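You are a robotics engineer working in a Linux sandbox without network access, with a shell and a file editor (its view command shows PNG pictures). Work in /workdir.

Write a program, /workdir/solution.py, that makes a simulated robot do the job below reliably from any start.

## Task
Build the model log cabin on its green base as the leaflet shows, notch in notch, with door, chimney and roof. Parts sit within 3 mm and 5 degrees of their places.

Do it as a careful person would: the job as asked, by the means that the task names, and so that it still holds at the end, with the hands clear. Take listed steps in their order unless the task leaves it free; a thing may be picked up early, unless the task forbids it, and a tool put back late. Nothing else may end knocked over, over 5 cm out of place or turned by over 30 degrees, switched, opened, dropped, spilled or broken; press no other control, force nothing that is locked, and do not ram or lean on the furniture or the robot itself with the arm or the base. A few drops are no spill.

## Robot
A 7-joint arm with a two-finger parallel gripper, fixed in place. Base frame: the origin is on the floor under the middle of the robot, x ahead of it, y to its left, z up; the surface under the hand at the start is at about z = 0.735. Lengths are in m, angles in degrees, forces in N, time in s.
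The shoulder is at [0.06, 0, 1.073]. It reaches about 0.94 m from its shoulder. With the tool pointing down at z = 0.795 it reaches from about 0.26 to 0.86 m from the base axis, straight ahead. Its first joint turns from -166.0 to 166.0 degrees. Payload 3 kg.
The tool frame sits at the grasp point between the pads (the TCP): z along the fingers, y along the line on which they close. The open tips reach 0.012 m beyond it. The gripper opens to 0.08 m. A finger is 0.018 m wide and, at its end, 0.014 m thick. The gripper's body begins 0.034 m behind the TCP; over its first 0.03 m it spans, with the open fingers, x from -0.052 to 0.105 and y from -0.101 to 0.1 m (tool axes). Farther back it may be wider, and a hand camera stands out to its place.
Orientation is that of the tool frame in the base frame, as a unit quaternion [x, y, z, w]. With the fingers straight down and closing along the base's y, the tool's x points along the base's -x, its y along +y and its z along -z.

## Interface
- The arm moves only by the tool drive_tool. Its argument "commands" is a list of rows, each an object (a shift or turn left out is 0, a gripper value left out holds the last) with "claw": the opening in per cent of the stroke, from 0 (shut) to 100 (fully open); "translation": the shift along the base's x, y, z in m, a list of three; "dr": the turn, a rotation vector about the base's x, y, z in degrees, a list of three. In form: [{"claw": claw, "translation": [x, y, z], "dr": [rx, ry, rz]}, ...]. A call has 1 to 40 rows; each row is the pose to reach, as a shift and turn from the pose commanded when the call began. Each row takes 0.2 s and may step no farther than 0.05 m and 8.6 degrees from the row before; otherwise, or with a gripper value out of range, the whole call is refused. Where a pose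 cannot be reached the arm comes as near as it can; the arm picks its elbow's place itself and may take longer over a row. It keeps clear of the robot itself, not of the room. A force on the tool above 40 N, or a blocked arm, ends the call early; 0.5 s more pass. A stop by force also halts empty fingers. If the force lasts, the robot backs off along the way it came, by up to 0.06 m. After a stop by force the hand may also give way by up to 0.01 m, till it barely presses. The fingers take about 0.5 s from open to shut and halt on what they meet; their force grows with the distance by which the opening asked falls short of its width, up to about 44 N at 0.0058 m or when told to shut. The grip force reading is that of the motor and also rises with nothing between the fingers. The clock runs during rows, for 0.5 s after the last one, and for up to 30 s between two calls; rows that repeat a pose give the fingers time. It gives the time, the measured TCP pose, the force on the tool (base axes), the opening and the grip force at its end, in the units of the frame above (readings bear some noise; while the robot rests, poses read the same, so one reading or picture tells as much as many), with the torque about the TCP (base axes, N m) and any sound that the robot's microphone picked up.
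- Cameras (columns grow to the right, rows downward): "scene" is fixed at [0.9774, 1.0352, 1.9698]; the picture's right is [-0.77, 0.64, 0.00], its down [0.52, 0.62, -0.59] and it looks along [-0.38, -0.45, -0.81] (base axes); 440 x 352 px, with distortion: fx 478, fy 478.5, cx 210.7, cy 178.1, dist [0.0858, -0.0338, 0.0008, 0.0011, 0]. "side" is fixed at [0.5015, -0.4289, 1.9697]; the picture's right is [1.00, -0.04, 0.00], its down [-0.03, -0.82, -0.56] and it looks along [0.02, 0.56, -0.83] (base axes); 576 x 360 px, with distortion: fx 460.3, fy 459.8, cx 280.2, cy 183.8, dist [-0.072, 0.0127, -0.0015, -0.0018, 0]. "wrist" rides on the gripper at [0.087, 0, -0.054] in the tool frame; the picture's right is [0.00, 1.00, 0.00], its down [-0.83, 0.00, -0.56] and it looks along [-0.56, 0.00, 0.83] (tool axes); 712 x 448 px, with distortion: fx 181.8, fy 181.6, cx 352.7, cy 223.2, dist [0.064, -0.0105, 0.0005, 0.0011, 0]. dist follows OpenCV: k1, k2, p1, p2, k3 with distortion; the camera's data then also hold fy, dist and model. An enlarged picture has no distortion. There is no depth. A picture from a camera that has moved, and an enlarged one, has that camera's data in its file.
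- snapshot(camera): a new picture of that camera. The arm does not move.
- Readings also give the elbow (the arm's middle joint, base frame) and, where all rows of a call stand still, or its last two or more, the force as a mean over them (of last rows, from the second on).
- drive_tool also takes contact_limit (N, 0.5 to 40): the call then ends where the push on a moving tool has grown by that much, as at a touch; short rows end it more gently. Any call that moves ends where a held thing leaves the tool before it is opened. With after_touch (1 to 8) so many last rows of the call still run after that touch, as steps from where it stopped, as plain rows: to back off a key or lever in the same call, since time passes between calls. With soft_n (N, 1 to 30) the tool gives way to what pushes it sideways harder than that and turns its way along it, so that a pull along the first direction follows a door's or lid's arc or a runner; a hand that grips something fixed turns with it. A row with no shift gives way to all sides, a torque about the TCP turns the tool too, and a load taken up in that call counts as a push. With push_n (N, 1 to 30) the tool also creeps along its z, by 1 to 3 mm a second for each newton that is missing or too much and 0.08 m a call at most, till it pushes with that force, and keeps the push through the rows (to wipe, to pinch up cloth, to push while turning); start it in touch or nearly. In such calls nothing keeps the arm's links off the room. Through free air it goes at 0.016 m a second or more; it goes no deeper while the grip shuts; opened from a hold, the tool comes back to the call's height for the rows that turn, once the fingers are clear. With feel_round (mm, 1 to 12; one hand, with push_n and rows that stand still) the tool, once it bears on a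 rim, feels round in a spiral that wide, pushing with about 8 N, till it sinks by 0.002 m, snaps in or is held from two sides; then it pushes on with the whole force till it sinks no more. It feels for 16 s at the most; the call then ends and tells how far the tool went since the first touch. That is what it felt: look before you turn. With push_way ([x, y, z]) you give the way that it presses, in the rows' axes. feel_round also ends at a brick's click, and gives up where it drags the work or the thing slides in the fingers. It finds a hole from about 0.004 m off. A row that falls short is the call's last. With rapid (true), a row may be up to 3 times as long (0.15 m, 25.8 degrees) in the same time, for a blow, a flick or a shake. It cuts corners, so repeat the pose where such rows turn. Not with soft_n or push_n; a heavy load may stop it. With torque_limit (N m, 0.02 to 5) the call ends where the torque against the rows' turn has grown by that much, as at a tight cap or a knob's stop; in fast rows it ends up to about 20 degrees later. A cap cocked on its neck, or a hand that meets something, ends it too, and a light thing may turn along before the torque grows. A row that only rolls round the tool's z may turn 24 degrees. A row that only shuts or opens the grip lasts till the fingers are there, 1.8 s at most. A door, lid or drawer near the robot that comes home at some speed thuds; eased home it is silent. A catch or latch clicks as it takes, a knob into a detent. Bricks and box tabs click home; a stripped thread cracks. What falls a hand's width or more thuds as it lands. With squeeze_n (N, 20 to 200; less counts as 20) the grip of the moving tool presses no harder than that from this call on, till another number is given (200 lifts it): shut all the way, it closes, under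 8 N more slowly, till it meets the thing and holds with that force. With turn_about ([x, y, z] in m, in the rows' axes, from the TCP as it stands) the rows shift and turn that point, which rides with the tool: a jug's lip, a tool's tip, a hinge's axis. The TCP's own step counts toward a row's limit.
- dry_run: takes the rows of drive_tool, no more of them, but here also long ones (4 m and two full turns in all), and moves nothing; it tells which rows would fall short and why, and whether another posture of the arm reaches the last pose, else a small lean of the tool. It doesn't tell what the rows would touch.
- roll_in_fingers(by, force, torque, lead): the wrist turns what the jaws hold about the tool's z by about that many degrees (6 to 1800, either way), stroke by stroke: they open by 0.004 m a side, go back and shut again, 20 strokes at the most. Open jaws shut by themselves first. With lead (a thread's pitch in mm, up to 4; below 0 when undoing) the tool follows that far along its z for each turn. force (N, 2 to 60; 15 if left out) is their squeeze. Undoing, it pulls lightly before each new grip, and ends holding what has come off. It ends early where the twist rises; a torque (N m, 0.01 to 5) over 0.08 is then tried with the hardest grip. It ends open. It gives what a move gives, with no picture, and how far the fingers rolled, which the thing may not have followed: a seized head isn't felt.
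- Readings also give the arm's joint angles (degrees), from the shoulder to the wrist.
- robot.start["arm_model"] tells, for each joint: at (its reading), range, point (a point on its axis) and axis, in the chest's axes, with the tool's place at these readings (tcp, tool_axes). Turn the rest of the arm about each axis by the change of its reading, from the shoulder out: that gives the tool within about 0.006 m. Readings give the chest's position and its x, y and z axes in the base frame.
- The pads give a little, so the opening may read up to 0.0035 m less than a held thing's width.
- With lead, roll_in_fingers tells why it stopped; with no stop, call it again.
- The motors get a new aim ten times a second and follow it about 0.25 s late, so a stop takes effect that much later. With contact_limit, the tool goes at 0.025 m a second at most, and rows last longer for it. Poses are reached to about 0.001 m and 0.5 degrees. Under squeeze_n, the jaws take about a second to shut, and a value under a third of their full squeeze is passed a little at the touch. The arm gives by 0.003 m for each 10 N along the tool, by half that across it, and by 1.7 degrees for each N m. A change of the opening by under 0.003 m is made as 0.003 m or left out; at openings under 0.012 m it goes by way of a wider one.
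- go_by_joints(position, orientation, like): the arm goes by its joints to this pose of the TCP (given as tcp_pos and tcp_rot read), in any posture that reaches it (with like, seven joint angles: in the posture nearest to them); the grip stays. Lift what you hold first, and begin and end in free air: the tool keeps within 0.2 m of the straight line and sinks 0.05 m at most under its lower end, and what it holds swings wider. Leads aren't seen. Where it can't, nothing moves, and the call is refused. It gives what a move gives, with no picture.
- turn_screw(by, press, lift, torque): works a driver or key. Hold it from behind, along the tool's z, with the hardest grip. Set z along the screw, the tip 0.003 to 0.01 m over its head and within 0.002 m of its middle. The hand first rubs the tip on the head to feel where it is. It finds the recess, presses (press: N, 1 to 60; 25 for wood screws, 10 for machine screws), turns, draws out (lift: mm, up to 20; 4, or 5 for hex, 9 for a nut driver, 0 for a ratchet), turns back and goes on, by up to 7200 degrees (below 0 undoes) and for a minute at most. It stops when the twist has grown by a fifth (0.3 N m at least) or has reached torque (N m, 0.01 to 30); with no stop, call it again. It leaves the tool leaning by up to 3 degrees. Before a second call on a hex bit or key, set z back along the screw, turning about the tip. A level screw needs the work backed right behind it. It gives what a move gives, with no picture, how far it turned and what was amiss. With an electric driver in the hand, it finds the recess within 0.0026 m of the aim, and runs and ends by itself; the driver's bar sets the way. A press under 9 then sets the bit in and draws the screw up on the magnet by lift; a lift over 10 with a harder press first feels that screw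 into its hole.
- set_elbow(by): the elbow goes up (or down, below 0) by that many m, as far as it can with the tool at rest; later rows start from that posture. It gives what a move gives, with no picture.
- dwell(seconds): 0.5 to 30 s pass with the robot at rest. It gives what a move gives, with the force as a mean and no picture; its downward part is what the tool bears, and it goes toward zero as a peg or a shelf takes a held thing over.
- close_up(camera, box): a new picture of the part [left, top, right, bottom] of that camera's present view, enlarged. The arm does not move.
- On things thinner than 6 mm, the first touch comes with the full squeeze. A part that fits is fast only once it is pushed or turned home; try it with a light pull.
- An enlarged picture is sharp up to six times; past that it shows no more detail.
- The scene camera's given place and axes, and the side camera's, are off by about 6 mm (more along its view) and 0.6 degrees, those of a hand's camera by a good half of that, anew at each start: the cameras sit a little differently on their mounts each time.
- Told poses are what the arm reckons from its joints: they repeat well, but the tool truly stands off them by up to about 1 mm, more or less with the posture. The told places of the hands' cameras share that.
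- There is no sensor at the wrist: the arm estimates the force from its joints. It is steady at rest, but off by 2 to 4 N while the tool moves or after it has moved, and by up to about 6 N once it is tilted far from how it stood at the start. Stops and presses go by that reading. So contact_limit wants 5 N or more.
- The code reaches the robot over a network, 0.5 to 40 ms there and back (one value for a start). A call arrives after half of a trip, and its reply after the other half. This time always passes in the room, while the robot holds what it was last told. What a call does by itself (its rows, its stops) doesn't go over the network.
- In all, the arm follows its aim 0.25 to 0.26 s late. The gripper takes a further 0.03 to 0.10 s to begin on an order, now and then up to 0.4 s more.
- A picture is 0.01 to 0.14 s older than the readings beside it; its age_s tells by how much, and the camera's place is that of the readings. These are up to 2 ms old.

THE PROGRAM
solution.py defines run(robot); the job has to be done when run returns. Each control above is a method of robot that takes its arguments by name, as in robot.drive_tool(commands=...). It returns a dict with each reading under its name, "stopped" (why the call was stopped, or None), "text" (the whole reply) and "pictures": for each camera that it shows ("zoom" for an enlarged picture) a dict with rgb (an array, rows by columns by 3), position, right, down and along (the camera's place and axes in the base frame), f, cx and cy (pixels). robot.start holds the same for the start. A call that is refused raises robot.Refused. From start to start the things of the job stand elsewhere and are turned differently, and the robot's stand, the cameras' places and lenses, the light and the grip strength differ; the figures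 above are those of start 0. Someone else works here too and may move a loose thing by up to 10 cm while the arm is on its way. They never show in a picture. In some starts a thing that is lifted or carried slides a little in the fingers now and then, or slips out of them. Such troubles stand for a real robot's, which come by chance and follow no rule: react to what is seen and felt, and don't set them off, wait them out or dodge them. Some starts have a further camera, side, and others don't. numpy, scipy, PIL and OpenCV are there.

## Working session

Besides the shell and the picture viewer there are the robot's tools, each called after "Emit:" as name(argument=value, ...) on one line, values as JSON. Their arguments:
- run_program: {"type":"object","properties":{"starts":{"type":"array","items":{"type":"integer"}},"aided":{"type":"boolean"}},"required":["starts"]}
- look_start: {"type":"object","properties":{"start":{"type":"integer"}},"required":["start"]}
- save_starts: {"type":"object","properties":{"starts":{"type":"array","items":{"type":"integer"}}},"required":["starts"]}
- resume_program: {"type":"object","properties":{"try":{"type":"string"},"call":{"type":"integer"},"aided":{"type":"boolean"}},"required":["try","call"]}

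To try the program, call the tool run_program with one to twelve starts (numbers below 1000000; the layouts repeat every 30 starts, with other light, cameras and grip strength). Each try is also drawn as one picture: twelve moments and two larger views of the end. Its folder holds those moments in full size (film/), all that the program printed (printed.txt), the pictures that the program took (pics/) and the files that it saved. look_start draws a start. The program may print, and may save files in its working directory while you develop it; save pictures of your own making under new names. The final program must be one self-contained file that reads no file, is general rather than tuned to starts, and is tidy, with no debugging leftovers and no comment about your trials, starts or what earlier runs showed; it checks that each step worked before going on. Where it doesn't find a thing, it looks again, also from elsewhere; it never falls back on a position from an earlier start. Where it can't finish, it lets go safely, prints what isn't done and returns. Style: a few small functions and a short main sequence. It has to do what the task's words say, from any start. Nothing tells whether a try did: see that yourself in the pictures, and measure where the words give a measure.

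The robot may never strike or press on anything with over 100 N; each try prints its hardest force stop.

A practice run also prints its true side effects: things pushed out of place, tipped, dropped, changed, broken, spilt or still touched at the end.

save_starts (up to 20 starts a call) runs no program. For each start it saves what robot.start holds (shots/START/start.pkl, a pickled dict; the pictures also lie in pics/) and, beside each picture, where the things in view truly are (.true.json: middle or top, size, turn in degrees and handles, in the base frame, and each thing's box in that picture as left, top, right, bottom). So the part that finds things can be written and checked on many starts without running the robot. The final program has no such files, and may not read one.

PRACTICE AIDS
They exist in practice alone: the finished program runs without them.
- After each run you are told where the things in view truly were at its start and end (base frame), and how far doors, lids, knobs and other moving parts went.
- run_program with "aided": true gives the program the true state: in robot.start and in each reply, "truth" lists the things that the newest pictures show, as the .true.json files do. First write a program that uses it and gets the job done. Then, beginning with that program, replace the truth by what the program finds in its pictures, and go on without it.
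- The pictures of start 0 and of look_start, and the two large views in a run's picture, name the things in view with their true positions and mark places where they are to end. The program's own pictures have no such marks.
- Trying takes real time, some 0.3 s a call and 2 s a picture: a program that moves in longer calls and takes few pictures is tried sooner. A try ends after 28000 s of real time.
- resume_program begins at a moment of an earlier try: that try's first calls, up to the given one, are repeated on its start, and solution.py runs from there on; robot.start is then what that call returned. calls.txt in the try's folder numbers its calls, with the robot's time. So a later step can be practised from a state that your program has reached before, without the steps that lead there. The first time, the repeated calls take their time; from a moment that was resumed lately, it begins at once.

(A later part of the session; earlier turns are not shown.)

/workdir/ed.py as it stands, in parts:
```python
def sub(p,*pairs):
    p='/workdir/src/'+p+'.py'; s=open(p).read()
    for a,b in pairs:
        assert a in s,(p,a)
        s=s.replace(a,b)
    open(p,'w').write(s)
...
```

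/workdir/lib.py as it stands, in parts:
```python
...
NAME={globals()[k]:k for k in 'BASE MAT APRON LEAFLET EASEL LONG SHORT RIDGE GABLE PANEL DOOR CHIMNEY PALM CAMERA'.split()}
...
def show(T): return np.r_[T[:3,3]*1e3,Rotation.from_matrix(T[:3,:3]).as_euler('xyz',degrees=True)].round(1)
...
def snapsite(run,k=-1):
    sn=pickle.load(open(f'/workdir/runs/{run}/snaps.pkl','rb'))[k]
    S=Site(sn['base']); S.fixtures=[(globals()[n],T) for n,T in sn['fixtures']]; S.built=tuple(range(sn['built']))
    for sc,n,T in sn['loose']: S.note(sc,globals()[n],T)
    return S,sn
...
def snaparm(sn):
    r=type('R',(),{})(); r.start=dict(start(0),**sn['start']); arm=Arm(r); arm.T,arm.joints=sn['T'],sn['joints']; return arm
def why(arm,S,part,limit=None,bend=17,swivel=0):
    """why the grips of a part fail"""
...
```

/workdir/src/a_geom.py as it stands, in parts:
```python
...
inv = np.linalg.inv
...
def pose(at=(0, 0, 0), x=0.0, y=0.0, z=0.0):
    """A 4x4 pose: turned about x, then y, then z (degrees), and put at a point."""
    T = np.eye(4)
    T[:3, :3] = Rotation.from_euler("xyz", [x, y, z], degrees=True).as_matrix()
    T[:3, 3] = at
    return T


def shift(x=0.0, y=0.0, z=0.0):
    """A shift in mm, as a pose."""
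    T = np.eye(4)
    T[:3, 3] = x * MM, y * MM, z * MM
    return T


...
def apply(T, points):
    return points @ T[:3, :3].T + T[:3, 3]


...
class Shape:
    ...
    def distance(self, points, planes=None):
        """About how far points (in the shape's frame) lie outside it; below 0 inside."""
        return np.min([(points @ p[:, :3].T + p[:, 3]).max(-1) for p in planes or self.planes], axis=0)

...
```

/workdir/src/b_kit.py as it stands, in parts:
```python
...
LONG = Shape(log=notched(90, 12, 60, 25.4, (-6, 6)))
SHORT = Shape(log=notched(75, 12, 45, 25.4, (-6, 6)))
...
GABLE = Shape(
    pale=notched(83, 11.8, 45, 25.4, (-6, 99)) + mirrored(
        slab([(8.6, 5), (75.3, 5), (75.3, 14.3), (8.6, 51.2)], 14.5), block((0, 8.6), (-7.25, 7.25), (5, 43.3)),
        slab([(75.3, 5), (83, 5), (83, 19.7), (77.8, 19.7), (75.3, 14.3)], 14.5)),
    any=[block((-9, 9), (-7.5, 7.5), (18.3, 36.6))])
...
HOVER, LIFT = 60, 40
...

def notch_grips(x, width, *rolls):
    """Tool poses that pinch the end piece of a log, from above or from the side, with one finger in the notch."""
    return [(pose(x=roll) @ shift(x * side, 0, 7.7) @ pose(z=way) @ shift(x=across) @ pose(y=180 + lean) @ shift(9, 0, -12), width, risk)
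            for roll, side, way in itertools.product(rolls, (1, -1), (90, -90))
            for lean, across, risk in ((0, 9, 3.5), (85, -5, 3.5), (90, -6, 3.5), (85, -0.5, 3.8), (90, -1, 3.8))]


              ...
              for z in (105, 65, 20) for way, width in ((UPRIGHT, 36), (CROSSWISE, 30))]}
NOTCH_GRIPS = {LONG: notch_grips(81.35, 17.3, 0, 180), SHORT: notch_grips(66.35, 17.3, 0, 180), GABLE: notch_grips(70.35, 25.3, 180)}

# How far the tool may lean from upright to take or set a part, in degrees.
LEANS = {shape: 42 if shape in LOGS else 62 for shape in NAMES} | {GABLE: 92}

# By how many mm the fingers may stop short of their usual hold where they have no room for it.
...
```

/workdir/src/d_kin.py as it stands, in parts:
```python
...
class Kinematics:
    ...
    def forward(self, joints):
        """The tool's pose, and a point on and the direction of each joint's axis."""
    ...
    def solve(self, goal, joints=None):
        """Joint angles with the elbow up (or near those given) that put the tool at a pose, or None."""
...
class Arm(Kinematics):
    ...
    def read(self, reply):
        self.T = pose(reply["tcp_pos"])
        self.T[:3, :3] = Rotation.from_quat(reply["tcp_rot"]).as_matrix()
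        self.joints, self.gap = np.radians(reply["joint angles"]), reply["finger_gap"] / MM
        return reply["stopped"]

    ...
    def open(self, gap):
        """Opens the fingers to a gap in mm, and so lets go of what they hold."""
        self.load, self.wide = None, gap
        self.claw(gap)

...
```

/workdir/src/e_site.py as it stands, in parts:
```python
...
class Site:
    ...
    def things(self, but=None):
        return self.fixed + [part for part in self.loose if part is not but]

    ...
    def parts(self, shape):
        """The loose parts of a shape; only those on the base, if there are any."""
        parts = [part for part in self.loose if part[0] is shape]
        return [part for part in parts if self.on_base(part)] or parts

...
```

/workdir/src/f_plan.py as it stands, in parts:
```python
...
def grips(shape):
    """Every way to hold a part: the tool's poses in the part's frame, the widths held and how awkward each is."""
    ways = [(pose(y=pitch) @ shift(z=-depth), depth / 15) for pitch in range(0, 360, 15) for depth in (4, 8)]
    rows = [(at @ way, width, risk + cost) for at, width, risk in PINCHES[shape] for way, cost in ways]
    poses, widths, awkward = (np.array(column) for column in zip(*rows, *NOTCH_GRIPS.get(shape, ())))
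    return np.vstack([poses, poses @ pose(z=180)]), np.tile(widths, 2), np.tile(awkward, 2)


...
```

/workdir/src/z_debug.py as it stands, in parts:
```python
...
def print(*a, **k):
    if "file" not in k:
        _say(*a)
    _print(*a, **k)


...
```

```bash
cd /workdir && cat src/e_site.py src/z_debug.py
```

```text
# ---------------------------------------------------------------- Knowing the table

TOPS = {MAT: 9 * MM, BASE: -TABLE * MM}


def match(shape, guesses, view, others, doubts, slack=FREE):
    """The likeness and pose of the best fit that starts from one of the guesses, with one of the doubts (mm)."""
    fits = [fit(shape, T, [view], doubt * MM, others, slack) for T in guesses for doubt in doubts]
    return max(((likeness(shape, T, [view], others), T) for T in fits), key=lambda found: found[0])


def measure(shape, guesses, view, others):
    """The likeness and pose of a part that a close view should show at one of the guesses. Where it
    matches poorly, the part is sought round about."""
    def refined(score, found):
        if shape in LOGS and score > 0.15:
            found = fit(shape, fit_roll(shape, found, view, range(-90, 90, 5)), [view], MM, others)
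            found = fit_roll(shape, found, view, range(-14, 15, 2))
            score = likeness(shape, found, [view], others)
        return score, found

    best = refined(*match(shape, guesses, view, others, (0.6, 1.5, 4)))
    if best[0] < 0.55:
        spread = np.r_[[5 * MM] * 3, 0.8 if shape in LOGS else 0.15, 0.08, 0.08]
        around = [guesses[0] @ nudge(step) for step in np.random.default_rng(0).normal(0, spread, (60, 6))]
        afar = refined(*match(shape, around, view, others, [3]))
        best = afar if afar[0] > best[0] + 0.08 else best
    return best[0], min(twins(shape, best[1]), key=lambda T: norm(turn(T, guesses[0])))


def alike(shape, T):
    """Poses that a part seen roughly at T may truly have."""
    if shape in (DOOR, CHIMNEY) and abs(T[2, 2]) < 0.5:
        return [T, T @ pose(2 * shape.middle, x=180)]
    return [T @ pose(x=tilt) for tilt in ((0, -15, 15) if shape is PANEL else (0, -30, 30) if shape in LOGS else (0,))]


def twins(shape, T):
    """The poses in which a part looks just as at T."""
    return [T @ pose(x=x, z=z) for x in (0, 180)[:1 + (shape in LOGS)] for z in (0, 180)]


@functools.cache
def resting_poses(shape):
    """For each way to rest, the poses on the table in all directions."""
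    return [[resting(shape, pose(z=angle) @ rest) for angle in range(0, 180 if rest is UPRIGHT or shape in LOGS else 360, 4)]
            for rest in RESTS[shape] + [pose(x=90)] * (shape in LOGS)]


@functools.cache
def leaning_poses(shape):
    tilts = [pose(y=pitch) for pitch in (0, 12, 24, 36, 48)] if shape in LOGS else [
        pose(x=x, y=y) for x, y in ((0, 0), (20, 0), (-20, 0), (0, 20), (0, -20))]
    return [resting(shape, pose(z=angle) @ tilt @ rest) for rest in RESTS[shape] for tilt in tilts for angle in range(0, 360, 6)]


def shadow(shape, T):
    return cv2.convexHull(np.float32(apply(T, shape.corners)[:, :2] / MM))


def overlap(a, b):
    """The share of the smaller of two things that the other covers, seen from above."""
    a, b = shadow(*a), shadow(*b)
    return cv2.intersectConvexConvex(a, b)[0] / min(cv2.contourArea(a), cv2.contourArea(b))


class Site:
    """Where things stand: the base, the mat and the leaflet, the parts built in and the loose ones."""

    def __init__(self, base):
        self.base, self.fixtures, self.built, self.sightings, self.loose = base, [], (), [], []
        self.setbacks, self.origin = 0, None

    @property
    def floor(self):
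        return self.table[2, 3]

    @property
    def mat(self):
        return self.fixtures[0][1]

    @property
    def table(self):
        """A frame on the table, under the place that the base has on the mat at first."""
        return self.mat @ shift(-12, 49) if self.fixtures else self.base @ shift(z=TABLE)

    @property
    def to_do(self):
        return [step for step in range(len(STEPS)) if step not in self.built]

    @property
    def seated(self):
        return [(STEPS[step][0], self.base @ STEPS[step][1]) for step in self.built]

    @property
    def fixed(self):
        return [(BASE, self.base), *self.fixtures, *self.seated]

    def shift_all(self, by):
        self.base, self.fixtures = by @ self.base, [(shape, by @ T) for shape, T in self.fixtures]
        self.sightings = [(score, (shape, by @ T)) for score, (shape, T) in self.sightings]
        self.choose()

    def things(self, but=None):
        return self.fixed + [part for part in self.loose if part is not but]

    def without(self, part):
        """The site as it is once a part has been picked up."""
        site = copy.copy(self)
        site.loose = [other for other in self.loose if other is not part]
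        return site

    def ground(self, points):
        """The height of the table, the mat or the base's plate under each point."""
        heights = np.full(len(points), self.floor)
        for shape, at in self.fixed[::-1]:
            if shape in TOPS:
                local = apply(inv(at), points)[:, :2]
                heights[np.all((local > shape.low[:2]) & (local < shape.high[:2]), axis=1)] = self.floor + TOPS[shape]
        return heights

    def grounded(self, shape, T, view):
        """Slides a pose along the line of sight till the part rests on the ground."""
        points, ray = apply(T, shape.point), (T - view.T)[:3, 3]
        return pose(ray * np.max(self.ground(points) - points[:, 2]) / ray[2]) @ T

    def plausible(self, shape, T):
        """Whether a part could stand at T: over the table, borne by something, and not sunk in a fixed thing."""
        inner = apply(T, shape.inner[::8])
        borne = (np.min(inner[:, 2] - self.ground(inner)) < 12 * MM
                 or any(touches(shape, T, *thing, 5 * MM) for thing in self.things() if thing[0] is not EASEL))
        if not borne or TABLE_TOP.distance(apply(inv(self.mat), inner.mean(0))) > 0:
            return False
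        sunk = [other.distance(apply(inv(at), inner)) < (-9 if other is EASEL else -1) * MM
                for other, at in self.fixed if other is not MAT]
        return np.mean(np.any([inner[:, 2] < self.floor - 2 * MM, *sunk], axis=0)) < 0.15

    def forget(self, gone):
        self.sightings = [(score, part) for score, part in self.sightings if not gone(part)]
        self.choose()

    def weed(self):
        """Drops the sightings that are poor or were outdone."""
        self.sightings = [(score, part) for score, part in self.sightings if score > 0.33 and self.holds(part)]
        self.choose()

    def note(self, score, shape, T):
        """Records a sighting and gives the part."""
        self.sightings.append((score, (shape, T)))
        self.choose()
        return self.sightings[-1][1]

    def parts(self, shape):
        """The loose parts of a shape; only those on the base, if there are any."""
        parts = [part for part in self.loose if part[0] is shape]
        return [part for part in parts if self.on_base(part)] or parts

    def neighbours(self, part, reach):
        """The other loose parts that lie within some reach of a part, the nearest first."""
        outline = cKDTree(apply(part[1], part[0].point))
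        gaps = [(outline.query(apply(other[1], other[0].point))[0].min(), other) for other in self.loose if other is not part]
        return [other for gap, other in sorted(gaps, key=lambda found: found[0]) if gap < reach]

    def spot(self, part):
        """How far a part lies to the right of the mat's middle, and behind it."""
        return apply(inv(self.mat) @ part[1], part[0].middle)[:2]

    def on_base(self, part):
        return overlap(part, (BASE, self.base)) > 0.15

    def fills(self, part, seat):
        """Whether a part sits in a seat."""
        return any(near(part[1], twin, 2.5, 4) for twin in twins(part[0], self.base @ seat))

    def missing(self):
        """The kinds of parts of which too few are known."""
        return set(collections.Counter(STEPS[step][0] for step in self.to_do)
                   - collections.Counter(shape for shape, _ in self.loose))

    def vanished(self, part, view, others):
        """Whether a thing that should be in plain view does not show in its place."""
        (shape, T), others = part, [other for other in others if other is not part]
        if len(view.visible(shape, T, others)) < 0.7 * len(shape.outline(apply(inv(T), view.T[:3, 3]))):
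            return False
        return match(shape, [T], view, others, (1, 3))[0] < 0.2

    def holds(self, part):
        return any(part is other for other in self.loose)

    def choose(self):
        """Takes the best sightings that don't share a place as the loose parts."""
        left, self.loose = [STEPS[step][0] for step in self.to_do], []
        for _, part in sorted(self.sightings, key=lambda sighting: -sighting[0]):
            if part[0] in left and all(overlap(part, other) < 0.35 for other in self.loose):
                left.remove(part[0])
                self.loose.append(part)

    def study(self, view, middle, half):
        """Searches a patch of the table (its frame and half sizes) for the parts that are still needed."""
        def settled(shape, guesses, doubt):
            return match(shape, [self.grounded(shape, T, view) for T in guesses], view, self.fixtures, [doubt], LYING)

        needed = [STEPS[step][0] for step in self.to_do]
        wanted = [(shape, poses, needed.count(shape) + (8 if poses[0][2, 2] > 0.9 else 3))
                  for shape in NAMES if shape in needed for poses in resting_poses(shape)]
        for _, shape, T in search(view, middle @ shift(z=5), np.array(half) * MM, wanted):
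            score, T = settled(shape, alike(shape, T), 4)
            if score > 0.15 and self.plausible(shape, T):
                score, T = settled(shape, [settled(shape, alike(shape, T), 3)[1]], 2)
                leaning = 1 if shape in (*LOGS, PANEL) else abs(T[2, :3]).max() ** 6
                self.note(score * leaning * view.holds(apply(T, shape.point)).mean() ** 3, shape, T)

    def rummage(self, view, middle, half):
        """Searches a patch of the table for missing parts that lie on other things or lean against them."""
        def credible(shape, T):
            size = norm(np.ptp(view.project(apply(T, shape.corners))[0], axis=0)) * view.grain(T)
            return size > 1.1 * shape.radius and self.plausible(shape, T)

        top = max([STEPS[step][1][2, 3] / MM for step in self.built], default=0) - TABLE
        known = [(cabin(self.built), self.base), *self.loose]
        for shape in [shape for shape in NAMES if shape in self.missing()]:
            found = [match(shape, alike(shape, T), view, (), (2, 5)) for height in np.arange(9, top + 25, 20) for _, _, T
                     in search(view, middle @ shift(z=height), np.array(half) * MM, [(shape, leaning_poses(shape), 5)], known)]
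            for _, T in sorted([(score, T) for score, T in found if credible(shape, T)], key=lambda best: -best[0])[:4]:
                score, T = measure(shape, [T], view, self.fixed)
                if score > 0.4 and credible(shape, T):
                    self.note(score, shape, T)


import pickle as _pickle
_S = {"n": 0, "log": [], "calls": 0, "snaps": []}
_np = np.set_printoptions(suppress=True, linewidth=200)
_KEY = {globals()[k]: k for k in "BASE MAT LEAFLET EASEL LONG SHORT RIDGE GABLE PANEL DOOR CHIMNEY".split()}


def _show(T):
    import warnings
    warnings.simplefilter("ignore")
    return np.r_[T[:3, 3] * 1e3, Rotation.from_matrix(T[:3, :3]).as_euler("xyz", degrees=True)].round(1)


def _say(*words):
    with open("log.txt", "a") as f:
        print(f"c{_S['calls']}", *words, file=f)


def log(tag, shape, score, T, view=None, extra=None, site=None):
    if site:
        _S["B"] = site.base
        for sc, part in site.sightings:
            if site.holds(part):
                _say("   ", NAMES[part[0]], round(sc, 2), _show(inv(site.base) @ part[1]))
    B = np.eye(4) if site or "B" not in _S else _S["B"]
    _say(tag, NAMES.get(shape, ""), round(score, 2) if isinstance(score, float) else str(score)[:40], _show(inv(B) @ T),
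         "" if extra is None else _show(extra), "" if view is None else f"pic{view.number}")
    if view is not None:
        _S["log"].append((tag, _KEY[shape], T, view.number, view.T))
        _pickle.dump(_S["log"], open("log.pkl", "wb"))


_init, _print, _work, _run = View.__init__, print, work, run


def print(*a, **k):
    if "file" not in k:
        _say(*a)
    _print(*a, **k)


def _counted(self, *a, **k):
    _init(self, *a, **k)
    self.number = _S["n"]
    _S["n"] += 1


View.__init__ = _counted


def work(arm, site, shape, seat, attempt):
    attempt or _S["snaps"].append(dict(calls=_S["calls"], what='make room', base=site.base, mount=arm.mount, tint=arm.tint, eye=arm.eye, built=len(site.built),
                            lens={k: v for k, v in arm.lens.items() if k != "rgb"}, size=arm.lens["rgb"].shape,
                            start={k: arm.robot.start[k] for k in ("arm_model", "chest position") if k in arm.robot.start},
                            T=arm.T, joints=arm.joints, gap=arm.gap,
                            fixtures=[(_KEY[s], T) for s, T in site.fixtures],
                            loose=[(sc, _KEY[p[0]], p[1]) for sc, p in site.sightings if site.holds(p)]))
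    _pickle.dump(_S["snaps"], open("snaps.pkl", "wb"))
    _work(arm, site, shape, seat, attempt)


def _spy(name, after):
    import sys
    plain = globals()[name]

    def spy(*a, **k):
        result = plain(*a, **k)
        frame = sys._getframe(1)
        after(frame.f_code.co_name, frame.f_locals, result, *a)
        return result
    globals()[name] = spy


def _measured(who, v, result, shape, guesses, view, others):
    score, T = result
    tag = {"sight": "sight", "measure_load": "load", "set_down": "seated", "check_seat": "seat"}.get(who)
    if tag:
        log(tag, shape, float(score), T, view, inv(v["arm"].T) @ T @ inv(v["held"]) if tag == "load" else
            inv(v["site"].base @ v["goal"]) @ T if tag == "seated" else None)


def _matched(who, v, result, shape, guesses, view, *rest):
    score, T = result
    if who == "measure_cabin":
        log("base", BASE, float(score), T, view, inv(v["site"].base) @ T)
    elif who == "vanished":
        log("shows", shape, float(score), guesses[0], view)
    elif who == "level":
        log("tips", BASE, float(score), T, None, inv(v["arm"].T) @ T)


def _fixtures(who, v, result, site, views):
    for shape, T in site.fixtures:
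        log("fixture", shape, 0, T)


_spy("measure", _measured)
_spy("match", _matched)
_spy("find_fixtures", _fixtures)
_spy("set_up", lambda who, v, site, arm: log("setup", BASE, 0, site.base, None, arm.mount, site))
_grip, _lower = Arm.grip, lower


def _gripped(arm, shape, held, width):
    log("take", shape, 0, arm.T, None, inv(held))
    _grip(arm, shape, held, width)


def lower(arm, tool):
    try:
        _lower(arm, tool)
    finally:
        if arm.load:
            log("down", arm.load[0], 0, arm.T @ arm.load[1], None, inv(tool) @ arm.T)


Arm.grip = _gripped


class _Robot:
    def __init__(self, robot):
        self._r, self.start, self.Refused = robot, robot.start, robot.Refused

    def __getattr__(self, name):
        def call(**k):
            _S["calls"] += 1
            try:
                reply = getattr(self._r, name)(**k)
            except self.Refused as e:
                _say("  ! refused", name, str(e)[:60], np.round(k.get("like", []), 0).tolist(), np.round(k.get("position", []), 3).tolist())
                raise
            if "joint angles" in reply and name != "close_up":
                with open("moves.txt", "a") as f:
                    _print(f"c{_S['calls']}", name[:5], reply["t"], reply["joint angles"], np.round(k.get("like", []), 0).tolist(),
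                           reply["tcp_pos"], reply["contact_force"], reply["finger_gap"], file=f)
            if reply.get("stopped") or "sound" in reply["text"].lower():
                _say("  !", name, str(reply.get("stopped"))[:70], reply.get("contact_force"), reply.get("finger_gap"),
                     [line[:80] for line in reply["text"].splitlines() if "sound" in line.lower()])
            return reply
        return call


def _restore(robot, snap):
    robot.start = dict(robot.start, **snap["start"], pictures={"wrist": dict(snap["lens"], rgb=np.zeros(snap["size"]))})
    arm = Arm(robot)
    arm.eye, arm.mount, arm.tint = snap["eye"], snap["mount"], snap.get("tint", 1)
    site = Site(snap["base"])
    site.fixtures, site.built = [(globals()[k], pose((*T[:2, 3], site.floor), z=yaw_of(T))) for k, T in snap["fixtures"]], tuple(range(snap["built"]))
    for sc, k, T in snap["loose"]:
        site.note(sc, globals()[k], T)
    _S["B"], _S["calls"] = site.base, snap["calls"]
    return arm, site


def run(robot):
    _run(_Robot(robot))
```

```bash
cd /workdir && cat lib.py ed.py t80.py t87.py t90.py lg.sh; ls; ls runs 2>/dev/null | tail -30
```

```text
import sys,time,glob,os,pickle,warnings; warnings.simplefilter('ignore')
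for f in sorted(glob.glob('/workdir/src/*.py')): exec(compile(open(f).read(),f,'exec'))
from dv import load; from mont import mont; from truthlib import truth
np.set_printoptions(suppress=True,linewidth=200)
NAME={globals()[k]:k for k in 'BASE MAT APRON LEAFLET EASEL LONG SHORT RIDGE GABLE PANEL DOOR CHIMNEY PALM CAMERA'.split()}
KIND={'long toy log':LONG,'short toy log':SHORT,'toy gable':GABLE,'toy roof panel':PANEL,'toy ridge pole':RIDGE,'toy chimney':CHIMNEY}
def show(T): return np.r_[T[:3,3]*1e3,Rotation.from_matrix(T[:3,:3]).as_euler('xyz',degrees=True)].round(1)
def start(s): return pickle.load(open(f'/workdir/shots/{s%30}/start.pkl','rb'))
def wrist_view(p,s,mount=np.eye(4),gap=80):
    st=start(s); T=pose(st['tcp_pos']); T[:3,:3]=Rotation.from_quat(st['tcp_rot']).as_matrix()
    tool=camera_pose(p)@inv(inv(T)@camera_pose(st['pictures']['wrist']))
    v=View(p,mount,[(fingers(gap),tool),(PALM,tool@shift(z=-2))]); v.rgb=p['rgb']; v.tool=tool; return v
def draw(v,items,s=1,im=None,col=(255,255,0)):
    if im is None: im=cv2.resize(v.rgb[:,:,::-1],None,fx=s,fy=s,interpolation=cv2.INTER_CUBIC)
    for shape,T in items:
        i=v.visible(shape,T,[o for o in items if o[1] is not T])
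        for p in v.project(apply(T,shape.point[i]))[0]: cv2.circle(im,tuple(np.round(((p+.5)*s-.5)*8).astype(int)),6,col,-1,cv2.LINE_AA,3)
    return im
def zooms(run): return [load(f) for f in sorted(glob.glob(f'/workdir/runs/{run}/pics/*zoom.png'),key=lambda p:(len(p),p))]
def truebase(s):
    b=[t for t in truth(s%30) if 'base' in t['name']][0]
    return pose((*b['centre'][:2],.762),z=b['yaw'])@pose((-.0135,0,0))

def getsite(s):
    f=sorted(glob.glob(f'/workdir/runs/*_start{s}/snaps.pkl')); f=[x for x in f if pickle.load(open(x,'rb'))[0]['built']==0]
    if not f: return pickle.load(open(f'/workdir/tmp/site_{s}.pkl','rb'))
    n=pickle.load(open(f[-1],'rb'))[0]; return n['base'],n['fixtures'],[(k,T) for _,k,T in n['loose']]

def truesite(s,sign=1):
    B=truebase(s); S=Site(B); S.fixtures=[(MAT,B@shift(12,-49,TABLE)),(EASEL,B@shift(0,150,TABLE))]
    def drop(sh,T):
        p=apply(T,sh.point); return pose((0,0,np.max(S.ground(p)-p[:,2])))@T
    for t in truth(s%30):
        sh=KIND.get(t['name'])
        if sh is None or sh is CHIMNEY: continue
        roll=(t.get('tilt',0)+90)%180-90 if sh in LOGS else 0
        roll=roll if abs(roll)>8 else 0
        c=[drop(sh,pose((*t['centre'][:2],1),z=t['yaw'])@pose(y=b)@pose(x=a+roll*sign)) for b in np.arange(-8,8.1,.5) for a in (range(-14,15,2) if sh is PANEL else [0])] if t['centre'][2]<.755 or sh is PANEL else [drop(sh,pose((*t['centre'][:2],1),z=t['yaw'],x=roll*sign))]
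        S.note(1,sh,min(c,key=lambda T:apply(T,sh.middle)[2]))
    S.note(1,DOOR,B@shift(-380,52,-18)); return S

def logged(run,n,gap=None):
    """view n of a run with logged camera pose, and its log entries"""
    L=pickle.load(open(f'/workdir/runs/{run}/log.pkl','rb')); p=load(sorted(glob.glob(f'/workdir/runs/{run}/pics/*zoom.png'),key=lambda p:(len(p),p))[n])
    sn=pickle.load(open(f'/workdir/runs/{run}/snaps.pkl','rb'))[0]
    v=View(p,sn['mount'],tint=sn.get('tint',1)); v.rgb=p['rgb']; v.tool=camera_pose(p)@inv(sn['eye'])
    if gap: v.screens=[(fingers(gap),v.tool),(PALM,v.tool@shift(z=-2))]
    return v,[(tag,globals()[k],T) for tag,k,T,m,VT in L if m==n],sn

def snapsite(run,k=-1):
    sn=pickle.load(open(f'/workdir/runs/{run}/snaps.pkl','rb'))[k]
    S=Site(sn['base']); S.fixtures=[(globals()[n],T) for n,T in sn['fixtures']]; S.built=tuple(range(sn['built']))
    for sc,n,T in sn['loose']: S.note(sc,globals()[n],T)
    return S,sn
def zoomview(run,n,sn,gap=8):
    p=load(sorted(glob.glob(f'/workdir/runs/{run}/pics/*zoom.png'),key=lambda p:(len(p),p))[n])
    v=View(p,sn['mount'],tint=sn.get('tint',1)); v.rgb=p['rgb']; v.tool=camera_pose(p)@inv(sn['eye']); v.screens=[(fingers(gap),v.tool),(PALM,v.tool@shift(z=-2))]
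    return v

def snaparm(sn):
    r=type('R',(),{})(); r.start=dict(start(0),**sn['start']); arm=Arm(r); arm.T,arm.joints=sn['T'],sn['joints']; return arm
def why(arm,S,part,limit=None,bend=17,swivel=0):
    """why the grips of a part fail"""
    shape,T0=part; poses,widths,awk=grips(shape); others=S.things(part); c=collections.Counter(); ex={}
    takes=T0@poses; takes[:,:3,:3]=pose(z=swivel)[:3,:3]@takes[:,:3,:3]; st=strain(arm,S,takes,limit or LEANS[shape])
    for k in np.flatnonzero(np.isfinite(st)):
        T=takes[k]; g=min(80,widths[k]+7+abs(swivel)); hit=[NAME[o[0]] for o in (*others,part,(APRON,S.mat)) if not clear(hand_at(T,g),[o],0)]
        if not clear(hand_at(T,g),[],S.floor): r='floor'
        elif hit: r='hit '+hit[0]
        elif (q:=arm.solve(T)) is None: r='ik'
        elif not handy(q,T,bend): r='handy'
        elif not arm_clear(arm,q,others,S.floor): r='arm'
        elif (b:=arm.solve(T@shift(z=-HOVER),q)) is None or not handy(b,T,bend): r='hover'
        elif (b:=arm.solve(shift(z=LIFT)@T,q)) is None or not handy(b,T,bend): r='lift'
        elif not opening(arm,S,T,[g],others,[part]): r='way'
        elif swivel and not clear([(shape,shift(z=3)@T@inv(poses[k]))],others,S.floor,0): r='sweep'
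        else: r='ok'
        c[r]+=1; ex.setdefault(r,[]).append(k)
    return c,ex
def sub(p,*pairs):
    p='/workdir/src/'+p+'.py'; s=open(p).read()
    for a,b in pairs:
        assert a in s,(p,a)
        s=s.replace(a,b)
    open(p,'w').write(s)
def between(p,a,b,new):
    p='/workdir/src/'+p+'.py'; s=open(p).read(); i=s.index(a); j=s.index(b,i) if b else len(s); open(p,'w').write(s[:i]+new+s[j:])
# whole plan with lift ways and clearance to standing gables
exec(open('lib.py').read())
class R: pass
def gapto(S,plan):
    G=[p for p in S.loose if wobbly(p) and p is not plan.part]
    for m in (1.5,2,2.5,3,4,5,6):
        if not all(clear(hand_at(plan.tool@shift(z=-b),plan.gap),G,0,m*MM) for b in range(0,61,10)): return m
    return 9
for s in map(int,sys.argv[1:]):
    S=truesite(s); B=S.base; r=R(); r.start=start(s); arm=Arm(r); out=[]; T0=time.time()
    def drive(poses,**k): drive.last=poses
    arm.drive=drive; xy=lambda T: show(inv(B)@T)[:2].round().astype(int).tolist()
    for step,(shape,seat) in enumerate(STEPS):
        if shape is CHIMNEY: S.built+=(step,); continue
        for attempt in range(6):
            try: plan=choose_move(arm,S,shape,seat,attempt)
            except Trouble as e: out.append(f'!!! {step} {e}'); break
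            sh=plan.part[0]; g=gapto(S,plan)
            S.forget(lambda p:p is plan.part); arm.load=sh,inv(plan.grip); arm.gap=arm.width=plan.width; arm.T=plan.tool; arm.joints=arm.solve(arm.T)
            if step==int(os.environ.get('ST',-1)):
                print([(NAME[a],xy(b),round(yaw_of(inv(B)@b))) for a,b in S.loose],xy(plan.part[1]),round(yaw_of(inv(B)@plan.part[1])),show(inv(B)@plan.tool))
                for ac in (0,80,-80):
                  for inw in (20,50,80,110,140):
                    T=shift(z=16)@pose(S.mat[:3,:2]@(ac*MM,-inw*MM))@arm.T; q=arm.solve(T)
                    print(ac,inw,handy(q,T),[NAME[x[0]] for x in S.things() if not clear(hand_at(T,arm.gap),[x],0,4*MM)],[NAME[x[0]] for x in S.things() if not clear([(sh,T@arm.load[1])],[x],0,4*MM)],q is not None and arm_clear(arm,q,S.things(),S.floor),end='; ')
                print()
            lift(arm,S); a,b=xy(arm.T@arm.load[1]),xy(drive.last[-1]@arm.load[1]); arm.T=drive.last[-1]; arm.joints=arm.solve(arm.T)
            try:
                goal=choose_goal(arm,S,seat if sh is shape else None); find_route(arm,S,shift(z=25)@goal@plan.grip)
            except Trouble as e: out.append(f'!!! {step} {e}'); break
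            direct=sh is shape and norm((goal-B@seat)[:3,3])<.02
            if g<4 or plan.cost>3.5: out.append(f"{step}:gap<{g} c{plan.cost:.1f} lean{np.degrees(np.arccos(-plan.tool[2,2])):.0f} x{plan.grip[0,3]*1e3:.0f}")
            if sh in (*LOGS,GABLE) and not -135<b[1]<35: out.append(f'{step}:{NAME[sh]}{a}>{b}')
            if direct: break
            out.append(f'[{step} {NAME[sh]} {a}->{xy(goal)} {round(yaw_of(inv(B)@goal))}]')
            S.note(1,sh,S.grounded(sh,goal,type('V',(),{'T':shift(z=9999)@goal})))
        S.built+=(step,)
    print(f'{s} {time.time()-T0:.0f}s',*out,flush=True)
# fallen door / chimney at random places: can the planner finish the step?
__name__='x'; exec(open('t85.py').read())
shape=globals()[sys.argv[1]]; step=[s for s,_ in STEPS].index(shape); rng=np.random.default_rng(int(sys.argv[2])); res=collections.Counter()
for n in range(int(sys.argv[3])):
    s=int(rng.integers(30)); S=truesite(s); r=type('R',(),{})(); r.start=start(s); arm=Arm(r)
    S.forget(lambda p:p[0] in (LONG,SHORT,RIDGE,shape)); S.built=tuple(range(step)); S.choose()
    while True:
        x,y=rng.uniform(100,440)*(1 if shape is CHIMNEY else -1),rng.uniform(-130,100)
        T=S.base@shift(x,y,-18)@resting(shape,pose(z=rng.uniform(0,360))@RESTS[shape][1 if shape is DOOR else rng.integers(1,3)])
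        if clear([(shape,shift(z=1)@T)],S.things(),0,0): break
    S.note(1,shape,T); S.setbacks=1; t=time.time()
    try: ok,out=play(arm,S,shape,STEPS[step][1],False)
    except Trouble as e: ok,out=False,[str(e)]
    res[ok,any('~' in o for o in out)]+=1
    if not ok or any('~' in o or o[0]!=NAME[shape][0] for o in out) or len(out)>3: print(s,ok,round(x),round(y),show(inv(S.base)@T)[3:].round(),'r%.2f'%norm((apply(T,shape.middle)-arm.shoulder)[:2]),*out,'%.0fs'%(time.time()-t),flush=True)
print(res)
# a fallen part at random places: can the planner finish the step?  t90.py SEED N STEPS...
__name__='x'; exec(open('t85.py').read())
res=collections.Counter(); V=os.environ.get('V')
for n in range(int(sys.argv[1]),int(sys.argv[1])+int(sys.argv[2])):
    rng=np.random.default_rng(n); step=int(rng.choice(sys.argv[3:])); shape=STEPS[step][0]
    s=int(rng.integers(30)); S=truesite(s); r=type('R',(),{})(); r.start=start(s); arm=Arm(r)
    S.sightings=[(1+abs(S.spot(p)[1]-.02)*(S.spot(p)[1]<.14),p) for _,p in S.sightings]; S.built=tuple(range(step)); S.choose(); S.weed()
    if step>2 or shape is RIDGE: S.forget(lambda p:p[0] is RIDGE)
    if shape is not RIDGE: g=S.parts(shape)[-1]; S.forget(lambda p:p is g)
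    if step>10: S.forget(lambda p:p[0] in (LONG,SHORT))
    while True:
        x,y=rng.uniform(0,400)*(1 if shape in (SHORT,GABLE) else -1 if shape is LONG else rng.choice([1,-1])),rng.uniform(-170,90)
        rest=pose(x=96) if shape is GABLE else pose(x=rng.uniform(0,180)) if shape in LOGS else UPRIGHT
        T=S.base@shift(x,y,-18)@resting(shape,pose(z=rng.uniform(0,360))@rest)
        if clear([(shape,shift(z=1)@T)],S.things(),0,0): break
    part=S.note(2,shape,T); S.setbacks=1; t=time.time(); plain=S.parts
    olds=[p for p in S.loose if p is not part]; S.parts=lambda sh:[p for p in plain(sh) if not any(p is o for o in olds)]
    try: ok,out=play(arm,S,shape,STEPS[step][1],V,8)
    except Trouble as e: ok,out=False,[str(e)]
    res[ok,any('~' in o for o in out)]+=1
    if not ok or any('~' in o for o in out) or len(out)>3: print(n,'L',s,'step',step,ok,round(x),round(y),show(inv(S.base)@T)[3:].round(),'r%.2f'%norm((apply(T,shape.middle)-arm.shoulder)[:2]),*out,'%.0fs'%(time.time()-t),flush=True)
    if n%10==9: print(dict(res),file=open(f'tmp/res{sys.argv[3]}.txt','w'))
print(res)
#!/bin/sh
# lg.sh RUN FROM TO : log lines between calls
awk -v a=$2 -v b=$3 '{n=substr($1,2)+0; if(n>=a&&n<=b) print}' runs/$1/log.txt | sed 's/  */ /g; s/\[ /[/g; s/stopped in row/row/; s/the force on the tool.*was ask[a-z]*//' | cut -c1-${4:-130}
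bench.py
bench.sh
devlib.py
dims.py
dv.py
e1.py
e2.py
e3.py
e4.py
e5.py
ed.py
exp.py
exp10.py
exp_knack.py
exp_look.py
exp_one.py
exp_topple.py
lg.sh
lib.py
log.txt
mk.sh
mkfinal.sh
mkres.py
mont.py
mv.py
old
ov.py
pics
runs
shots
solution.py
src
start0
t1.py
t10.py
t11.py
t12.py
t13.py
t14.py
t15.py
t16.py
t17.py
t18.py
t19.py
t2.py
t20.py
t21.py
t22.py
t23.py
t24.py
t25.py
t26.py
t27.py
t28.py
t29.py
t3.py
t30.py
t31.py
t32.py
t33.py
t34.py
t35.py
t36.py
t37.py
t4.py
t40.py
t41.py
t42.py
t43.py
t44.py
t45.py
t5.py
t50.py
t51.py
t52.py
t53.py
t54.py
t55.py
t56.py
t57.py
t6.py
t60.py
t61.py
t62.py
t63.py
t64.py
t65.py
t66.py
t67.py
t68.py
t69.py
t7.py
t70.py
t71.py
t72.py
t73.py
t74.py
t75.py
t76.py
t77.py
t77b.py
t78.py
t79.py
t8.py
t80.py
t80b.py
t81.py
t82.py
t83.py
t84.py
t85.py
t86.py
t87.py
t88.py
t89.py
t9.py
t90.py
t91.py
t92.py
tmp
truthlib.py
zs.py
051_start204
051_start207
051_start208
051_start210
051_start212
051_start213
051_start214
051_start215
051_start216
051_start217
051_start218
052_start210
053_start210
054_start219
054_start220
054_start221
054_start222
054_start223
054_start224
054_start225
054_start226
054_start227
054_start228
054_start229
054_start230
055_start222
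056_start220
057_start121
057_start15
057_start21
```

```bash
cd /workdir && cp -r src old/src_057 && cat > tmp/e.py <<'E'
from ed import *
sub('b_kit',('''def notch_grips(x, width, *rolls):
    """Tool poses that pinch the end piece of a log, from above or from the side, with one finger in the notch."""
    return [(pose(x=roll) @ shift(x * side, 0, 7.7) @ pose(z=way) @ shift(x=across) @ pose(y=180 + lean) @ shift(9, 0, -12), width, risk)
            for roll, side, way in itertools.product(rolls, (1, -1), (90, -90))
            for lean, across, risk in ((0, 9, 3.5), (85, -5, 3.5), (90, -6, 3.5), (85, -0.5, 3.8), (90, -1, 3.8))]
''','''def notch_grips(x, width, rolls, *sideways):
    """Tool poses that pinch the end piece of a log with one finger in the notch, from above or leaning sideways."""
    return [(pose(x=roll) @ shift(x * side, 0, 7.7) @ pose(z=way) @ shift(x=across) @ pose(y=180 + lean) @ shift(9, 0, -12), width, risk)
            for roll, side, way in itertools.product(rolls, (1, -1), (90, -90))
            for lean, across, risk in ((0, 9, 3.5), *sideways)]
'''),('''NOTCH_GRIPS = {LONG: notch_grips(81.35, 17.3, 0, 180), SHORT: notch_grips(66.35, 17.3, 0, 180), GABLE: notch_grips(70.35, 25.3, 180)}
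''','''NOTCH_GRIPS = {
    LONG: notch_grips(81.35, 17.3, (0, 180)),
    SHORT: notch_grips(66.35, 17.3, (0, 180)),
    GABLE: notch_grips(70.35, 25.3, [180], (85, -5, 3.5), (90, -6, 3.5), (85, -0.5, 3.8), (90, -1, 3.8))}
'''))
E
PYTHONPATH=. python tmp/e.py; cat t85.py t92.py; ./lg.sh 057_start21 0 2000 150 | grep -n -i "gable\|Trying\|Not done" | head -70
```

```text
exec(open('lib.py').read())
def play(arm,S,shape,seat,verbose=True,tries=12):
    B=inv(S.base); out=[]
    for attempt in range(tries):
        t=time.time(); S.setbacks=max(S.setbacks,attempt-4)
        try: plan=choose_move(arm,S,shape,seat,attempt)
        except Trouble as e:
            out.append('-'); S.setbacks+=1; verbose and print('  ',e,'%.0fs'%(time.time()-t))
            if out[-4:].count("-")>2: break
            continue
        sh=plan.part[0]; S.forget(lambda p:p is plan.part); arm.load=sh,inv(plan.grip); arm.gap=arm.width=plan.width
        goal=choose_goal(arm,S,seat if sh is shape else None); sw=norm(turn(plan.part[1],plan.tool@inv(plan.grip)))
        out.append(NAME[sh][0]+(f'~{sw:.0f}' if sw>1 else ''))
        verbose and print('  ',NAME[sh],show(B@plan.part[1]).round(),'swivel %.0f'%sw,'grip',show(plan.grip).round(),'gap',plan.gap,'lean',round(np.degrees(np.arccos(-plan.tool[2,2]))),'->',show(B@goal).round(),'%.0fs'%(time.time()-t))
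        if sh is shape and norm((goal-S.base@seat)[:3,3])<.02: return True,out
        S.note(1,sh,goal)
    return False,out
if __name__=='__main__':
  for run in sys.argv[1:]:
    S,sn=snapsite(run); arm=snaparm(sn); shape,seat=STEPS[S.to_do[0]]; print(run)
    if '210' in run: S.forget(lambda p:p[0] is LONG); S.note(1,LONG,S.base@pose((-.3717,.187,-.015),95,0,21.5))
    play(arm,S,shape,seat)
exec(open('lib.py').read())
S,sn=snapsite('057_start21'); arm=snaparm(sn); B=inv(S.base)
print([(NAME[p[0]],round(sc,2),show(B@p[1])) for sc,p in S.sightings if p[0] is GABLE],show(B@S.fixtures[1][1]),show(B@S.mat))
part=S.parts(GABLE)[0]
for built in (13,12):
    S.built=tuple(range(built)); c,ex=why(arm,S,part); print(built,dict(c)); W=grips(GABLE)[1]
    print({r:[show(grips(GABLE)[0][k])[:3].round().tolist() for k in ks if W[k]==25.3] for r,ks in ex.items() if r!='floor'})
S.note(1,GABLE,S.base@shift(252,30,-6)); S.setbacks=1;c,ex=why(arm,S,part); print(dict(c))
print([NAME[p[0]] for p in in_the_way(S,*STEPS[12])],S.spot(part))
21:c32 gable 0.65 [252.2 29. -6. -0.1 0.4 -0. ]
22:c32 gable 0.55 [252.1 78.7 -5.9 -0. 0.4 0.1]
49:c82 shows gable 0.59 [252.2 29. -6. -0.1 0.4 -0. ] pic26
147:c284 shows gable 0.62 [252.1 78.7 -5.9 -0. 0.4 0.1] pic76
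148:c284 shows gable 0.76 [252.2 29. -6. -0.1 0.4 -0. ] pic76
174:c339 Trying again: the fingers missed the door
189:c383 Trying again: there is no free way
204:c441 Trying again: there is no free way
212:c466 Trying again: the door slipped out of the fingers
227:c505 sight gable 0.66 [252.1 30.1 -7. 0.1 0. -0.1] pic122
228:c506 shows gable 0.01 [252.1 79.4 -5.8 0. 0.2 0.1] pic123
229:c506 Trying again: a gable has moved
235:c523 sight gable 0.66 [252.1 29.8 -6.8 0.2 0.1 -0.1] pic128
236:c525 take gable 0 [216.1 30.4 22.2 -179.9 0.1 0.2] [-36. -0. 29. 180. 0. 0.] 
237:c528 load gable 0.67 [251.7 -20.7 32.9 0.1 0. 0.2] [-0.7 -0.1 0.2 0.2 0.2 0. ] pic129
241:c532 load gable 0.66 [60.3 -0.5 100.5 0.2 -0. -89.9] [0.3 0.2 -0. -0.1 0. 0. ] pic130
242:c535 down gable 0 [60. -0.2 75.7 0.1 0. -89.9] [0.1 0.3 -1.3 0. -0. -0.1] 
248:c538 seated gable 0.64 [60.5 -0.4 73.1 0. 0.1 -89.8] [0.3 0. -0.8 0. 0.1 0.1] pic131
249:c538 Trying again: no gable can be gripped
255:c551 shows gable 0.57 [60.2 -0.5 74.8 -0. -0. 90. ] pic135
256:c551 Trying again: no gable can be gripped
262:c564 shows gable 0.59 [60.2 -1. 74.7 -0. -0. 90. ] pic139
263:c564 Trying again: no gable can be gripped
269:c576 shows gable 0.61 [60.2 -0.4 74.7 -0. -0. 89.9] pic143
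270:c576 Trying again: no gable can be gripped
276:c589 shows gable 0.57 [60.3 -0.4 74.4 -0. -0. 90. ] pic147
277:c606 Trying again: no gable can be gripped
283:c617 shows gable 0.58 [60.1 -0.3 74.6 -0. -0. 90. ] pic158
284:c617 Trying again: no gable can be gripped
290:c630 shows gable 0.59 [60.5 -0.3 74.6 -0. -0. 90. ] pic162
291:c630 Trying again: no gable can be gripped
297:c641 shows gable 0.59 [59.8 -0.6 74.5 -0. -0. 90. ] pic166
298:c641 Trying again: no gable can be gripped
304:c652 shows gable 0.59 [60.3 -0.5 74.7 -0. -0. 90. ] pic170
305:c652 Trying again: no gable can be gripped
311:c665 shows gable 0.57 [60.1 -0.6 74.4 -0. -0. 90. ] pic174
312:c685 Trying again: no gable can be gripped
318:c696 shows gable 0.61 [59.9 -0.8 74.5 -0. -0. 90. ] pic186
319:c696 Trying again: no gable can be gripped
325:c707 shows gable 0.6 [60.3 -0.7 74.3 -0. -0. 90. ] pic190
326:c707 Trying again: no gable can be gripped
332:c719 shows gable 0.58 [60.1 -0.6 74.3 -0. -0. 89.9] pic194
333:c719 Trying again: no gable can be gripped
339:c730 shows gable 0.59 [60.2 -0.7 74.9 -0. -0. 90. ] pic198
340:c730 Trying again: no gable can be gripped
346:c743 shows gable 0.59 [60.3 -0.4 74.7 -0. -0. 90. ] pic202
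347:c743 Not done: the gable could not be seated, so the steps from there on are left
```

```bash
cd /workdir && export OMP_NUM_THREADS=1 OPENBLAS_NUM_THREADS=1 && cat > t93.py <<'E'
exec(open('lib.py').read())
S,sn=snapsite('057_start21'); arm=snaparm(sn); B=inv(S.base)
part=S.parts(GABLE)[0]; print(show(B@part[1]), S.built)
for built in (13,12):
    S.built=tuple(range(built)); c,ex=why(arm,S,part,107,5); print(built,dict(c))
    for k in ex.get('arm',[])+ex.get('ok',[]):
        T=part[1]@grips(GABLE)[0][k]; q=arm.solve(T)
        out=[]
        for TT in (T,T@shift(z=-HOVER),shift(z=LIFT)@T):
            qq=arm.solve(TT,q)
            tool, points, axes = arm.forward(qq)
            balls = np.vstack([np.linspace(points[3], points[4], 6), points[4] + np.outer((0.04, -0.04), axes[5]),(tool @ shift(z=-200))[:3, 3]])
            d=sorted((round(sh.distance(apply(inv(at),balls)).min()*1e3),NAME[sh],int(sh.distance(apply(inv(at),balls)).argmin())) for sh,at in S.things(part))[:2]
            out.append((round((balls[:,2].min()-S.floor)*1e3),d))
        print(show(grips(GABLE)[0][k]).round(),'lean',round(np.degrees(np.arccos(-T[2,2]))),out)
E
python t93.py; ./lg.sh 057_start21 505 526 160
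```

```text
[251.8 118.9 -15.1  95.6   0.3 179.8] (0, 1, 2, 3, 4, 5, 6, 7, 8, 9, 10, 11, 12)
13 {'floor': 108, 'hit APRON': 4, 'hit MAT': 21, 'arm': 6, 'ik': 2, 'hit BASE': 1}
[78. 11.  4. 90.  0.  0.] lean 6 [(221, [(78, 'CHIMNEY', 6), (78, 'GABLE', 5)]), (281, [(88, 'GABLE', 6), (129, 'CHIMNEY', 8)]), (261, [(78, 'GABLE', 5), (118, 'CHIMNEY', 6)])]
[ 70.  11. -18.   0.  85. -90.] lean 1 [(224, [(48, 'GABLE', 6), (75, 'CHIMNEY', 6)]), (284, [(100, 'GABLE', 6), (128, 'CHIMNEY', 8)]), (264, [(83, 'GABLE', 6), (108, 'CHIMNEY', 8)])]
[ 70.  11. -17.  90.  90.   0.] lean 6 [(223, [(63, 'GABLE', 6), (80, 'CHIMNEY', 6)]), (283, [(93, 'GABLE', 6), (127, 'CHIMNEY', 8)]), (263, [(79, 'GABLE', 6), (107, 'CHIMNEY', 8)])]
[ 78.  11.   4. -90.   0. 180.] lean 6 [(221, [(78, 'CHIMNEY', 6), (78, 'GABLE', 5)]), (281, [(88, 'GABLE', 6), (129, 'CHIMNEY', 8)]), (261, [(78, 'GABLE', 5), (118, 'CHIMNEY', 6)])]
[ 70.  11. -18.   0. -85.  90.] lean 1 [(224, [(48, 'GABLE', 6), (75, 'CHIMNEY', 6)]), (284, [(100, 'GABLE', 6), (128, 'CHIMNEY', 8)]), (264, [(83, 'GABLE', 6), (108, 'CHIMNEY', 8)])]
[ 70.  11. -17.  90. -90.   0.] lean 6 [(223, [(63, 'GABLE', 6), (80, 'CHIMNEY', 6)]), (283, [(93, 'GABLE', 6), (127, 'CHIMNEY', 8)]), (263, [(79, 'GABLE', 6), (107, 'CHIMNEY', 8)])]
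12 {'floor': 108, 'hit APRON': 4, 'hit MAT': 21, 'arm': 4, 'ok': 2, 'ik': 2, 'hit BASE': 1}
[78. 11.  4. 90.  0.  0.] lean 6 [(221, [(78, 'CHIMNEY', 6), (109, 'EASEL', 8)]), (281, [(129, 'CHIMNEY', 8), (134, 'EASEL', 8)]), (261, [(118, 'CHIMNEY', 6), (129, 'EASEL', 8)])]
[ 70.  11. -18.   0.  85. -90.] lean 1 [(224, [(75, 'CHIMNEY', 6), (129, 'LONG', 8)]), (284, [(128, 'CHIMNEY', 8), (173, 'EASEL', 8)]), (264, [(108, 'CHIMNEY', 8), (164, 'EASEL', 8)])]
[ 78.  11.   4. -90.   0. 180.] lean 6 [(221, [(78, 'CHIMNEY', 6), (109, 'EASEL', 8)]), (281, [(129, 'CHIMNEY', 8), (134, 'EASEL', 8)]), (261, [(118, 'CHIMNEY', 6), (129, 'EASEL', 8)])]
[ 70.  11. -18.   0. -85.  90.] lean 1 [(224, [(75, 'CHIMNEY', 6), (129, 'LONG', 8)]), (284, [(128, 'CHIMNEY', 8), (173, 'EASEL', 8)]), (264, [(108, 'CHIMNEY', 8), (164, 'EASEL', 8)])]
[ 70.  11. -17.  90.  90.   0.] lean 6 [(223, [(80, 'CHIMNEY', 6), (127, 'EASEL', 8)]), (283, [(127, 'CHIMNEY', 8), (152, 'EASEL', 8)]), (263, [(107, 'CHIMNEY', 8), (147, 'EASEL', 8)])]
[ 70.  11. -17.  90. -90.   0.] lean 6 [(223, [(80, 'CHIMNEY', 6), (127, 'EASEL', 8)]), (283, [(127, 'CHIMNEY', 8), (152, 'EASEL', 8)]), (263, [(107, 'CHIMNEY', 8), (147, 'EASEL', 8)])]
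c505 sight gable 0.66 [252.1 30.1 -7. 0.1 0. -0.1] pic122
c506 shows gable 0.01 [252.1 79.4 -5.8 0. 0.2 0.1] pic123
c506 Trying again: a gable has moved
c518 base 0.5 [0. -0.3 1. 0. -0. 0.1] [0.5 -0.6 1.2 0. 0. -0. ] pic127
c518 shows long log 0.6 [-0. 44.7 62.5 0. -0. 0.1] pic127
c518 shows long log 0.65 [0.1 -45.3 62.5 0. -0. 0.1] pic127
c518 shows chimney 0.7 [107.2 -0.2 1. 0. -0. 0.1] pic127
c518 shows door 0.57 [0.1 -67.4 0.9 0. -0. 0.1] pic127
c523 sight gable 0.66 [252.1 29.8 -6.8 0.2 0.1 -0.1] pic128
c525 take gable 0 [216.1 30.4 22.2 -179.9 0.1 0.2] [-36. -0. 29. 180. 0. 0.] 
```

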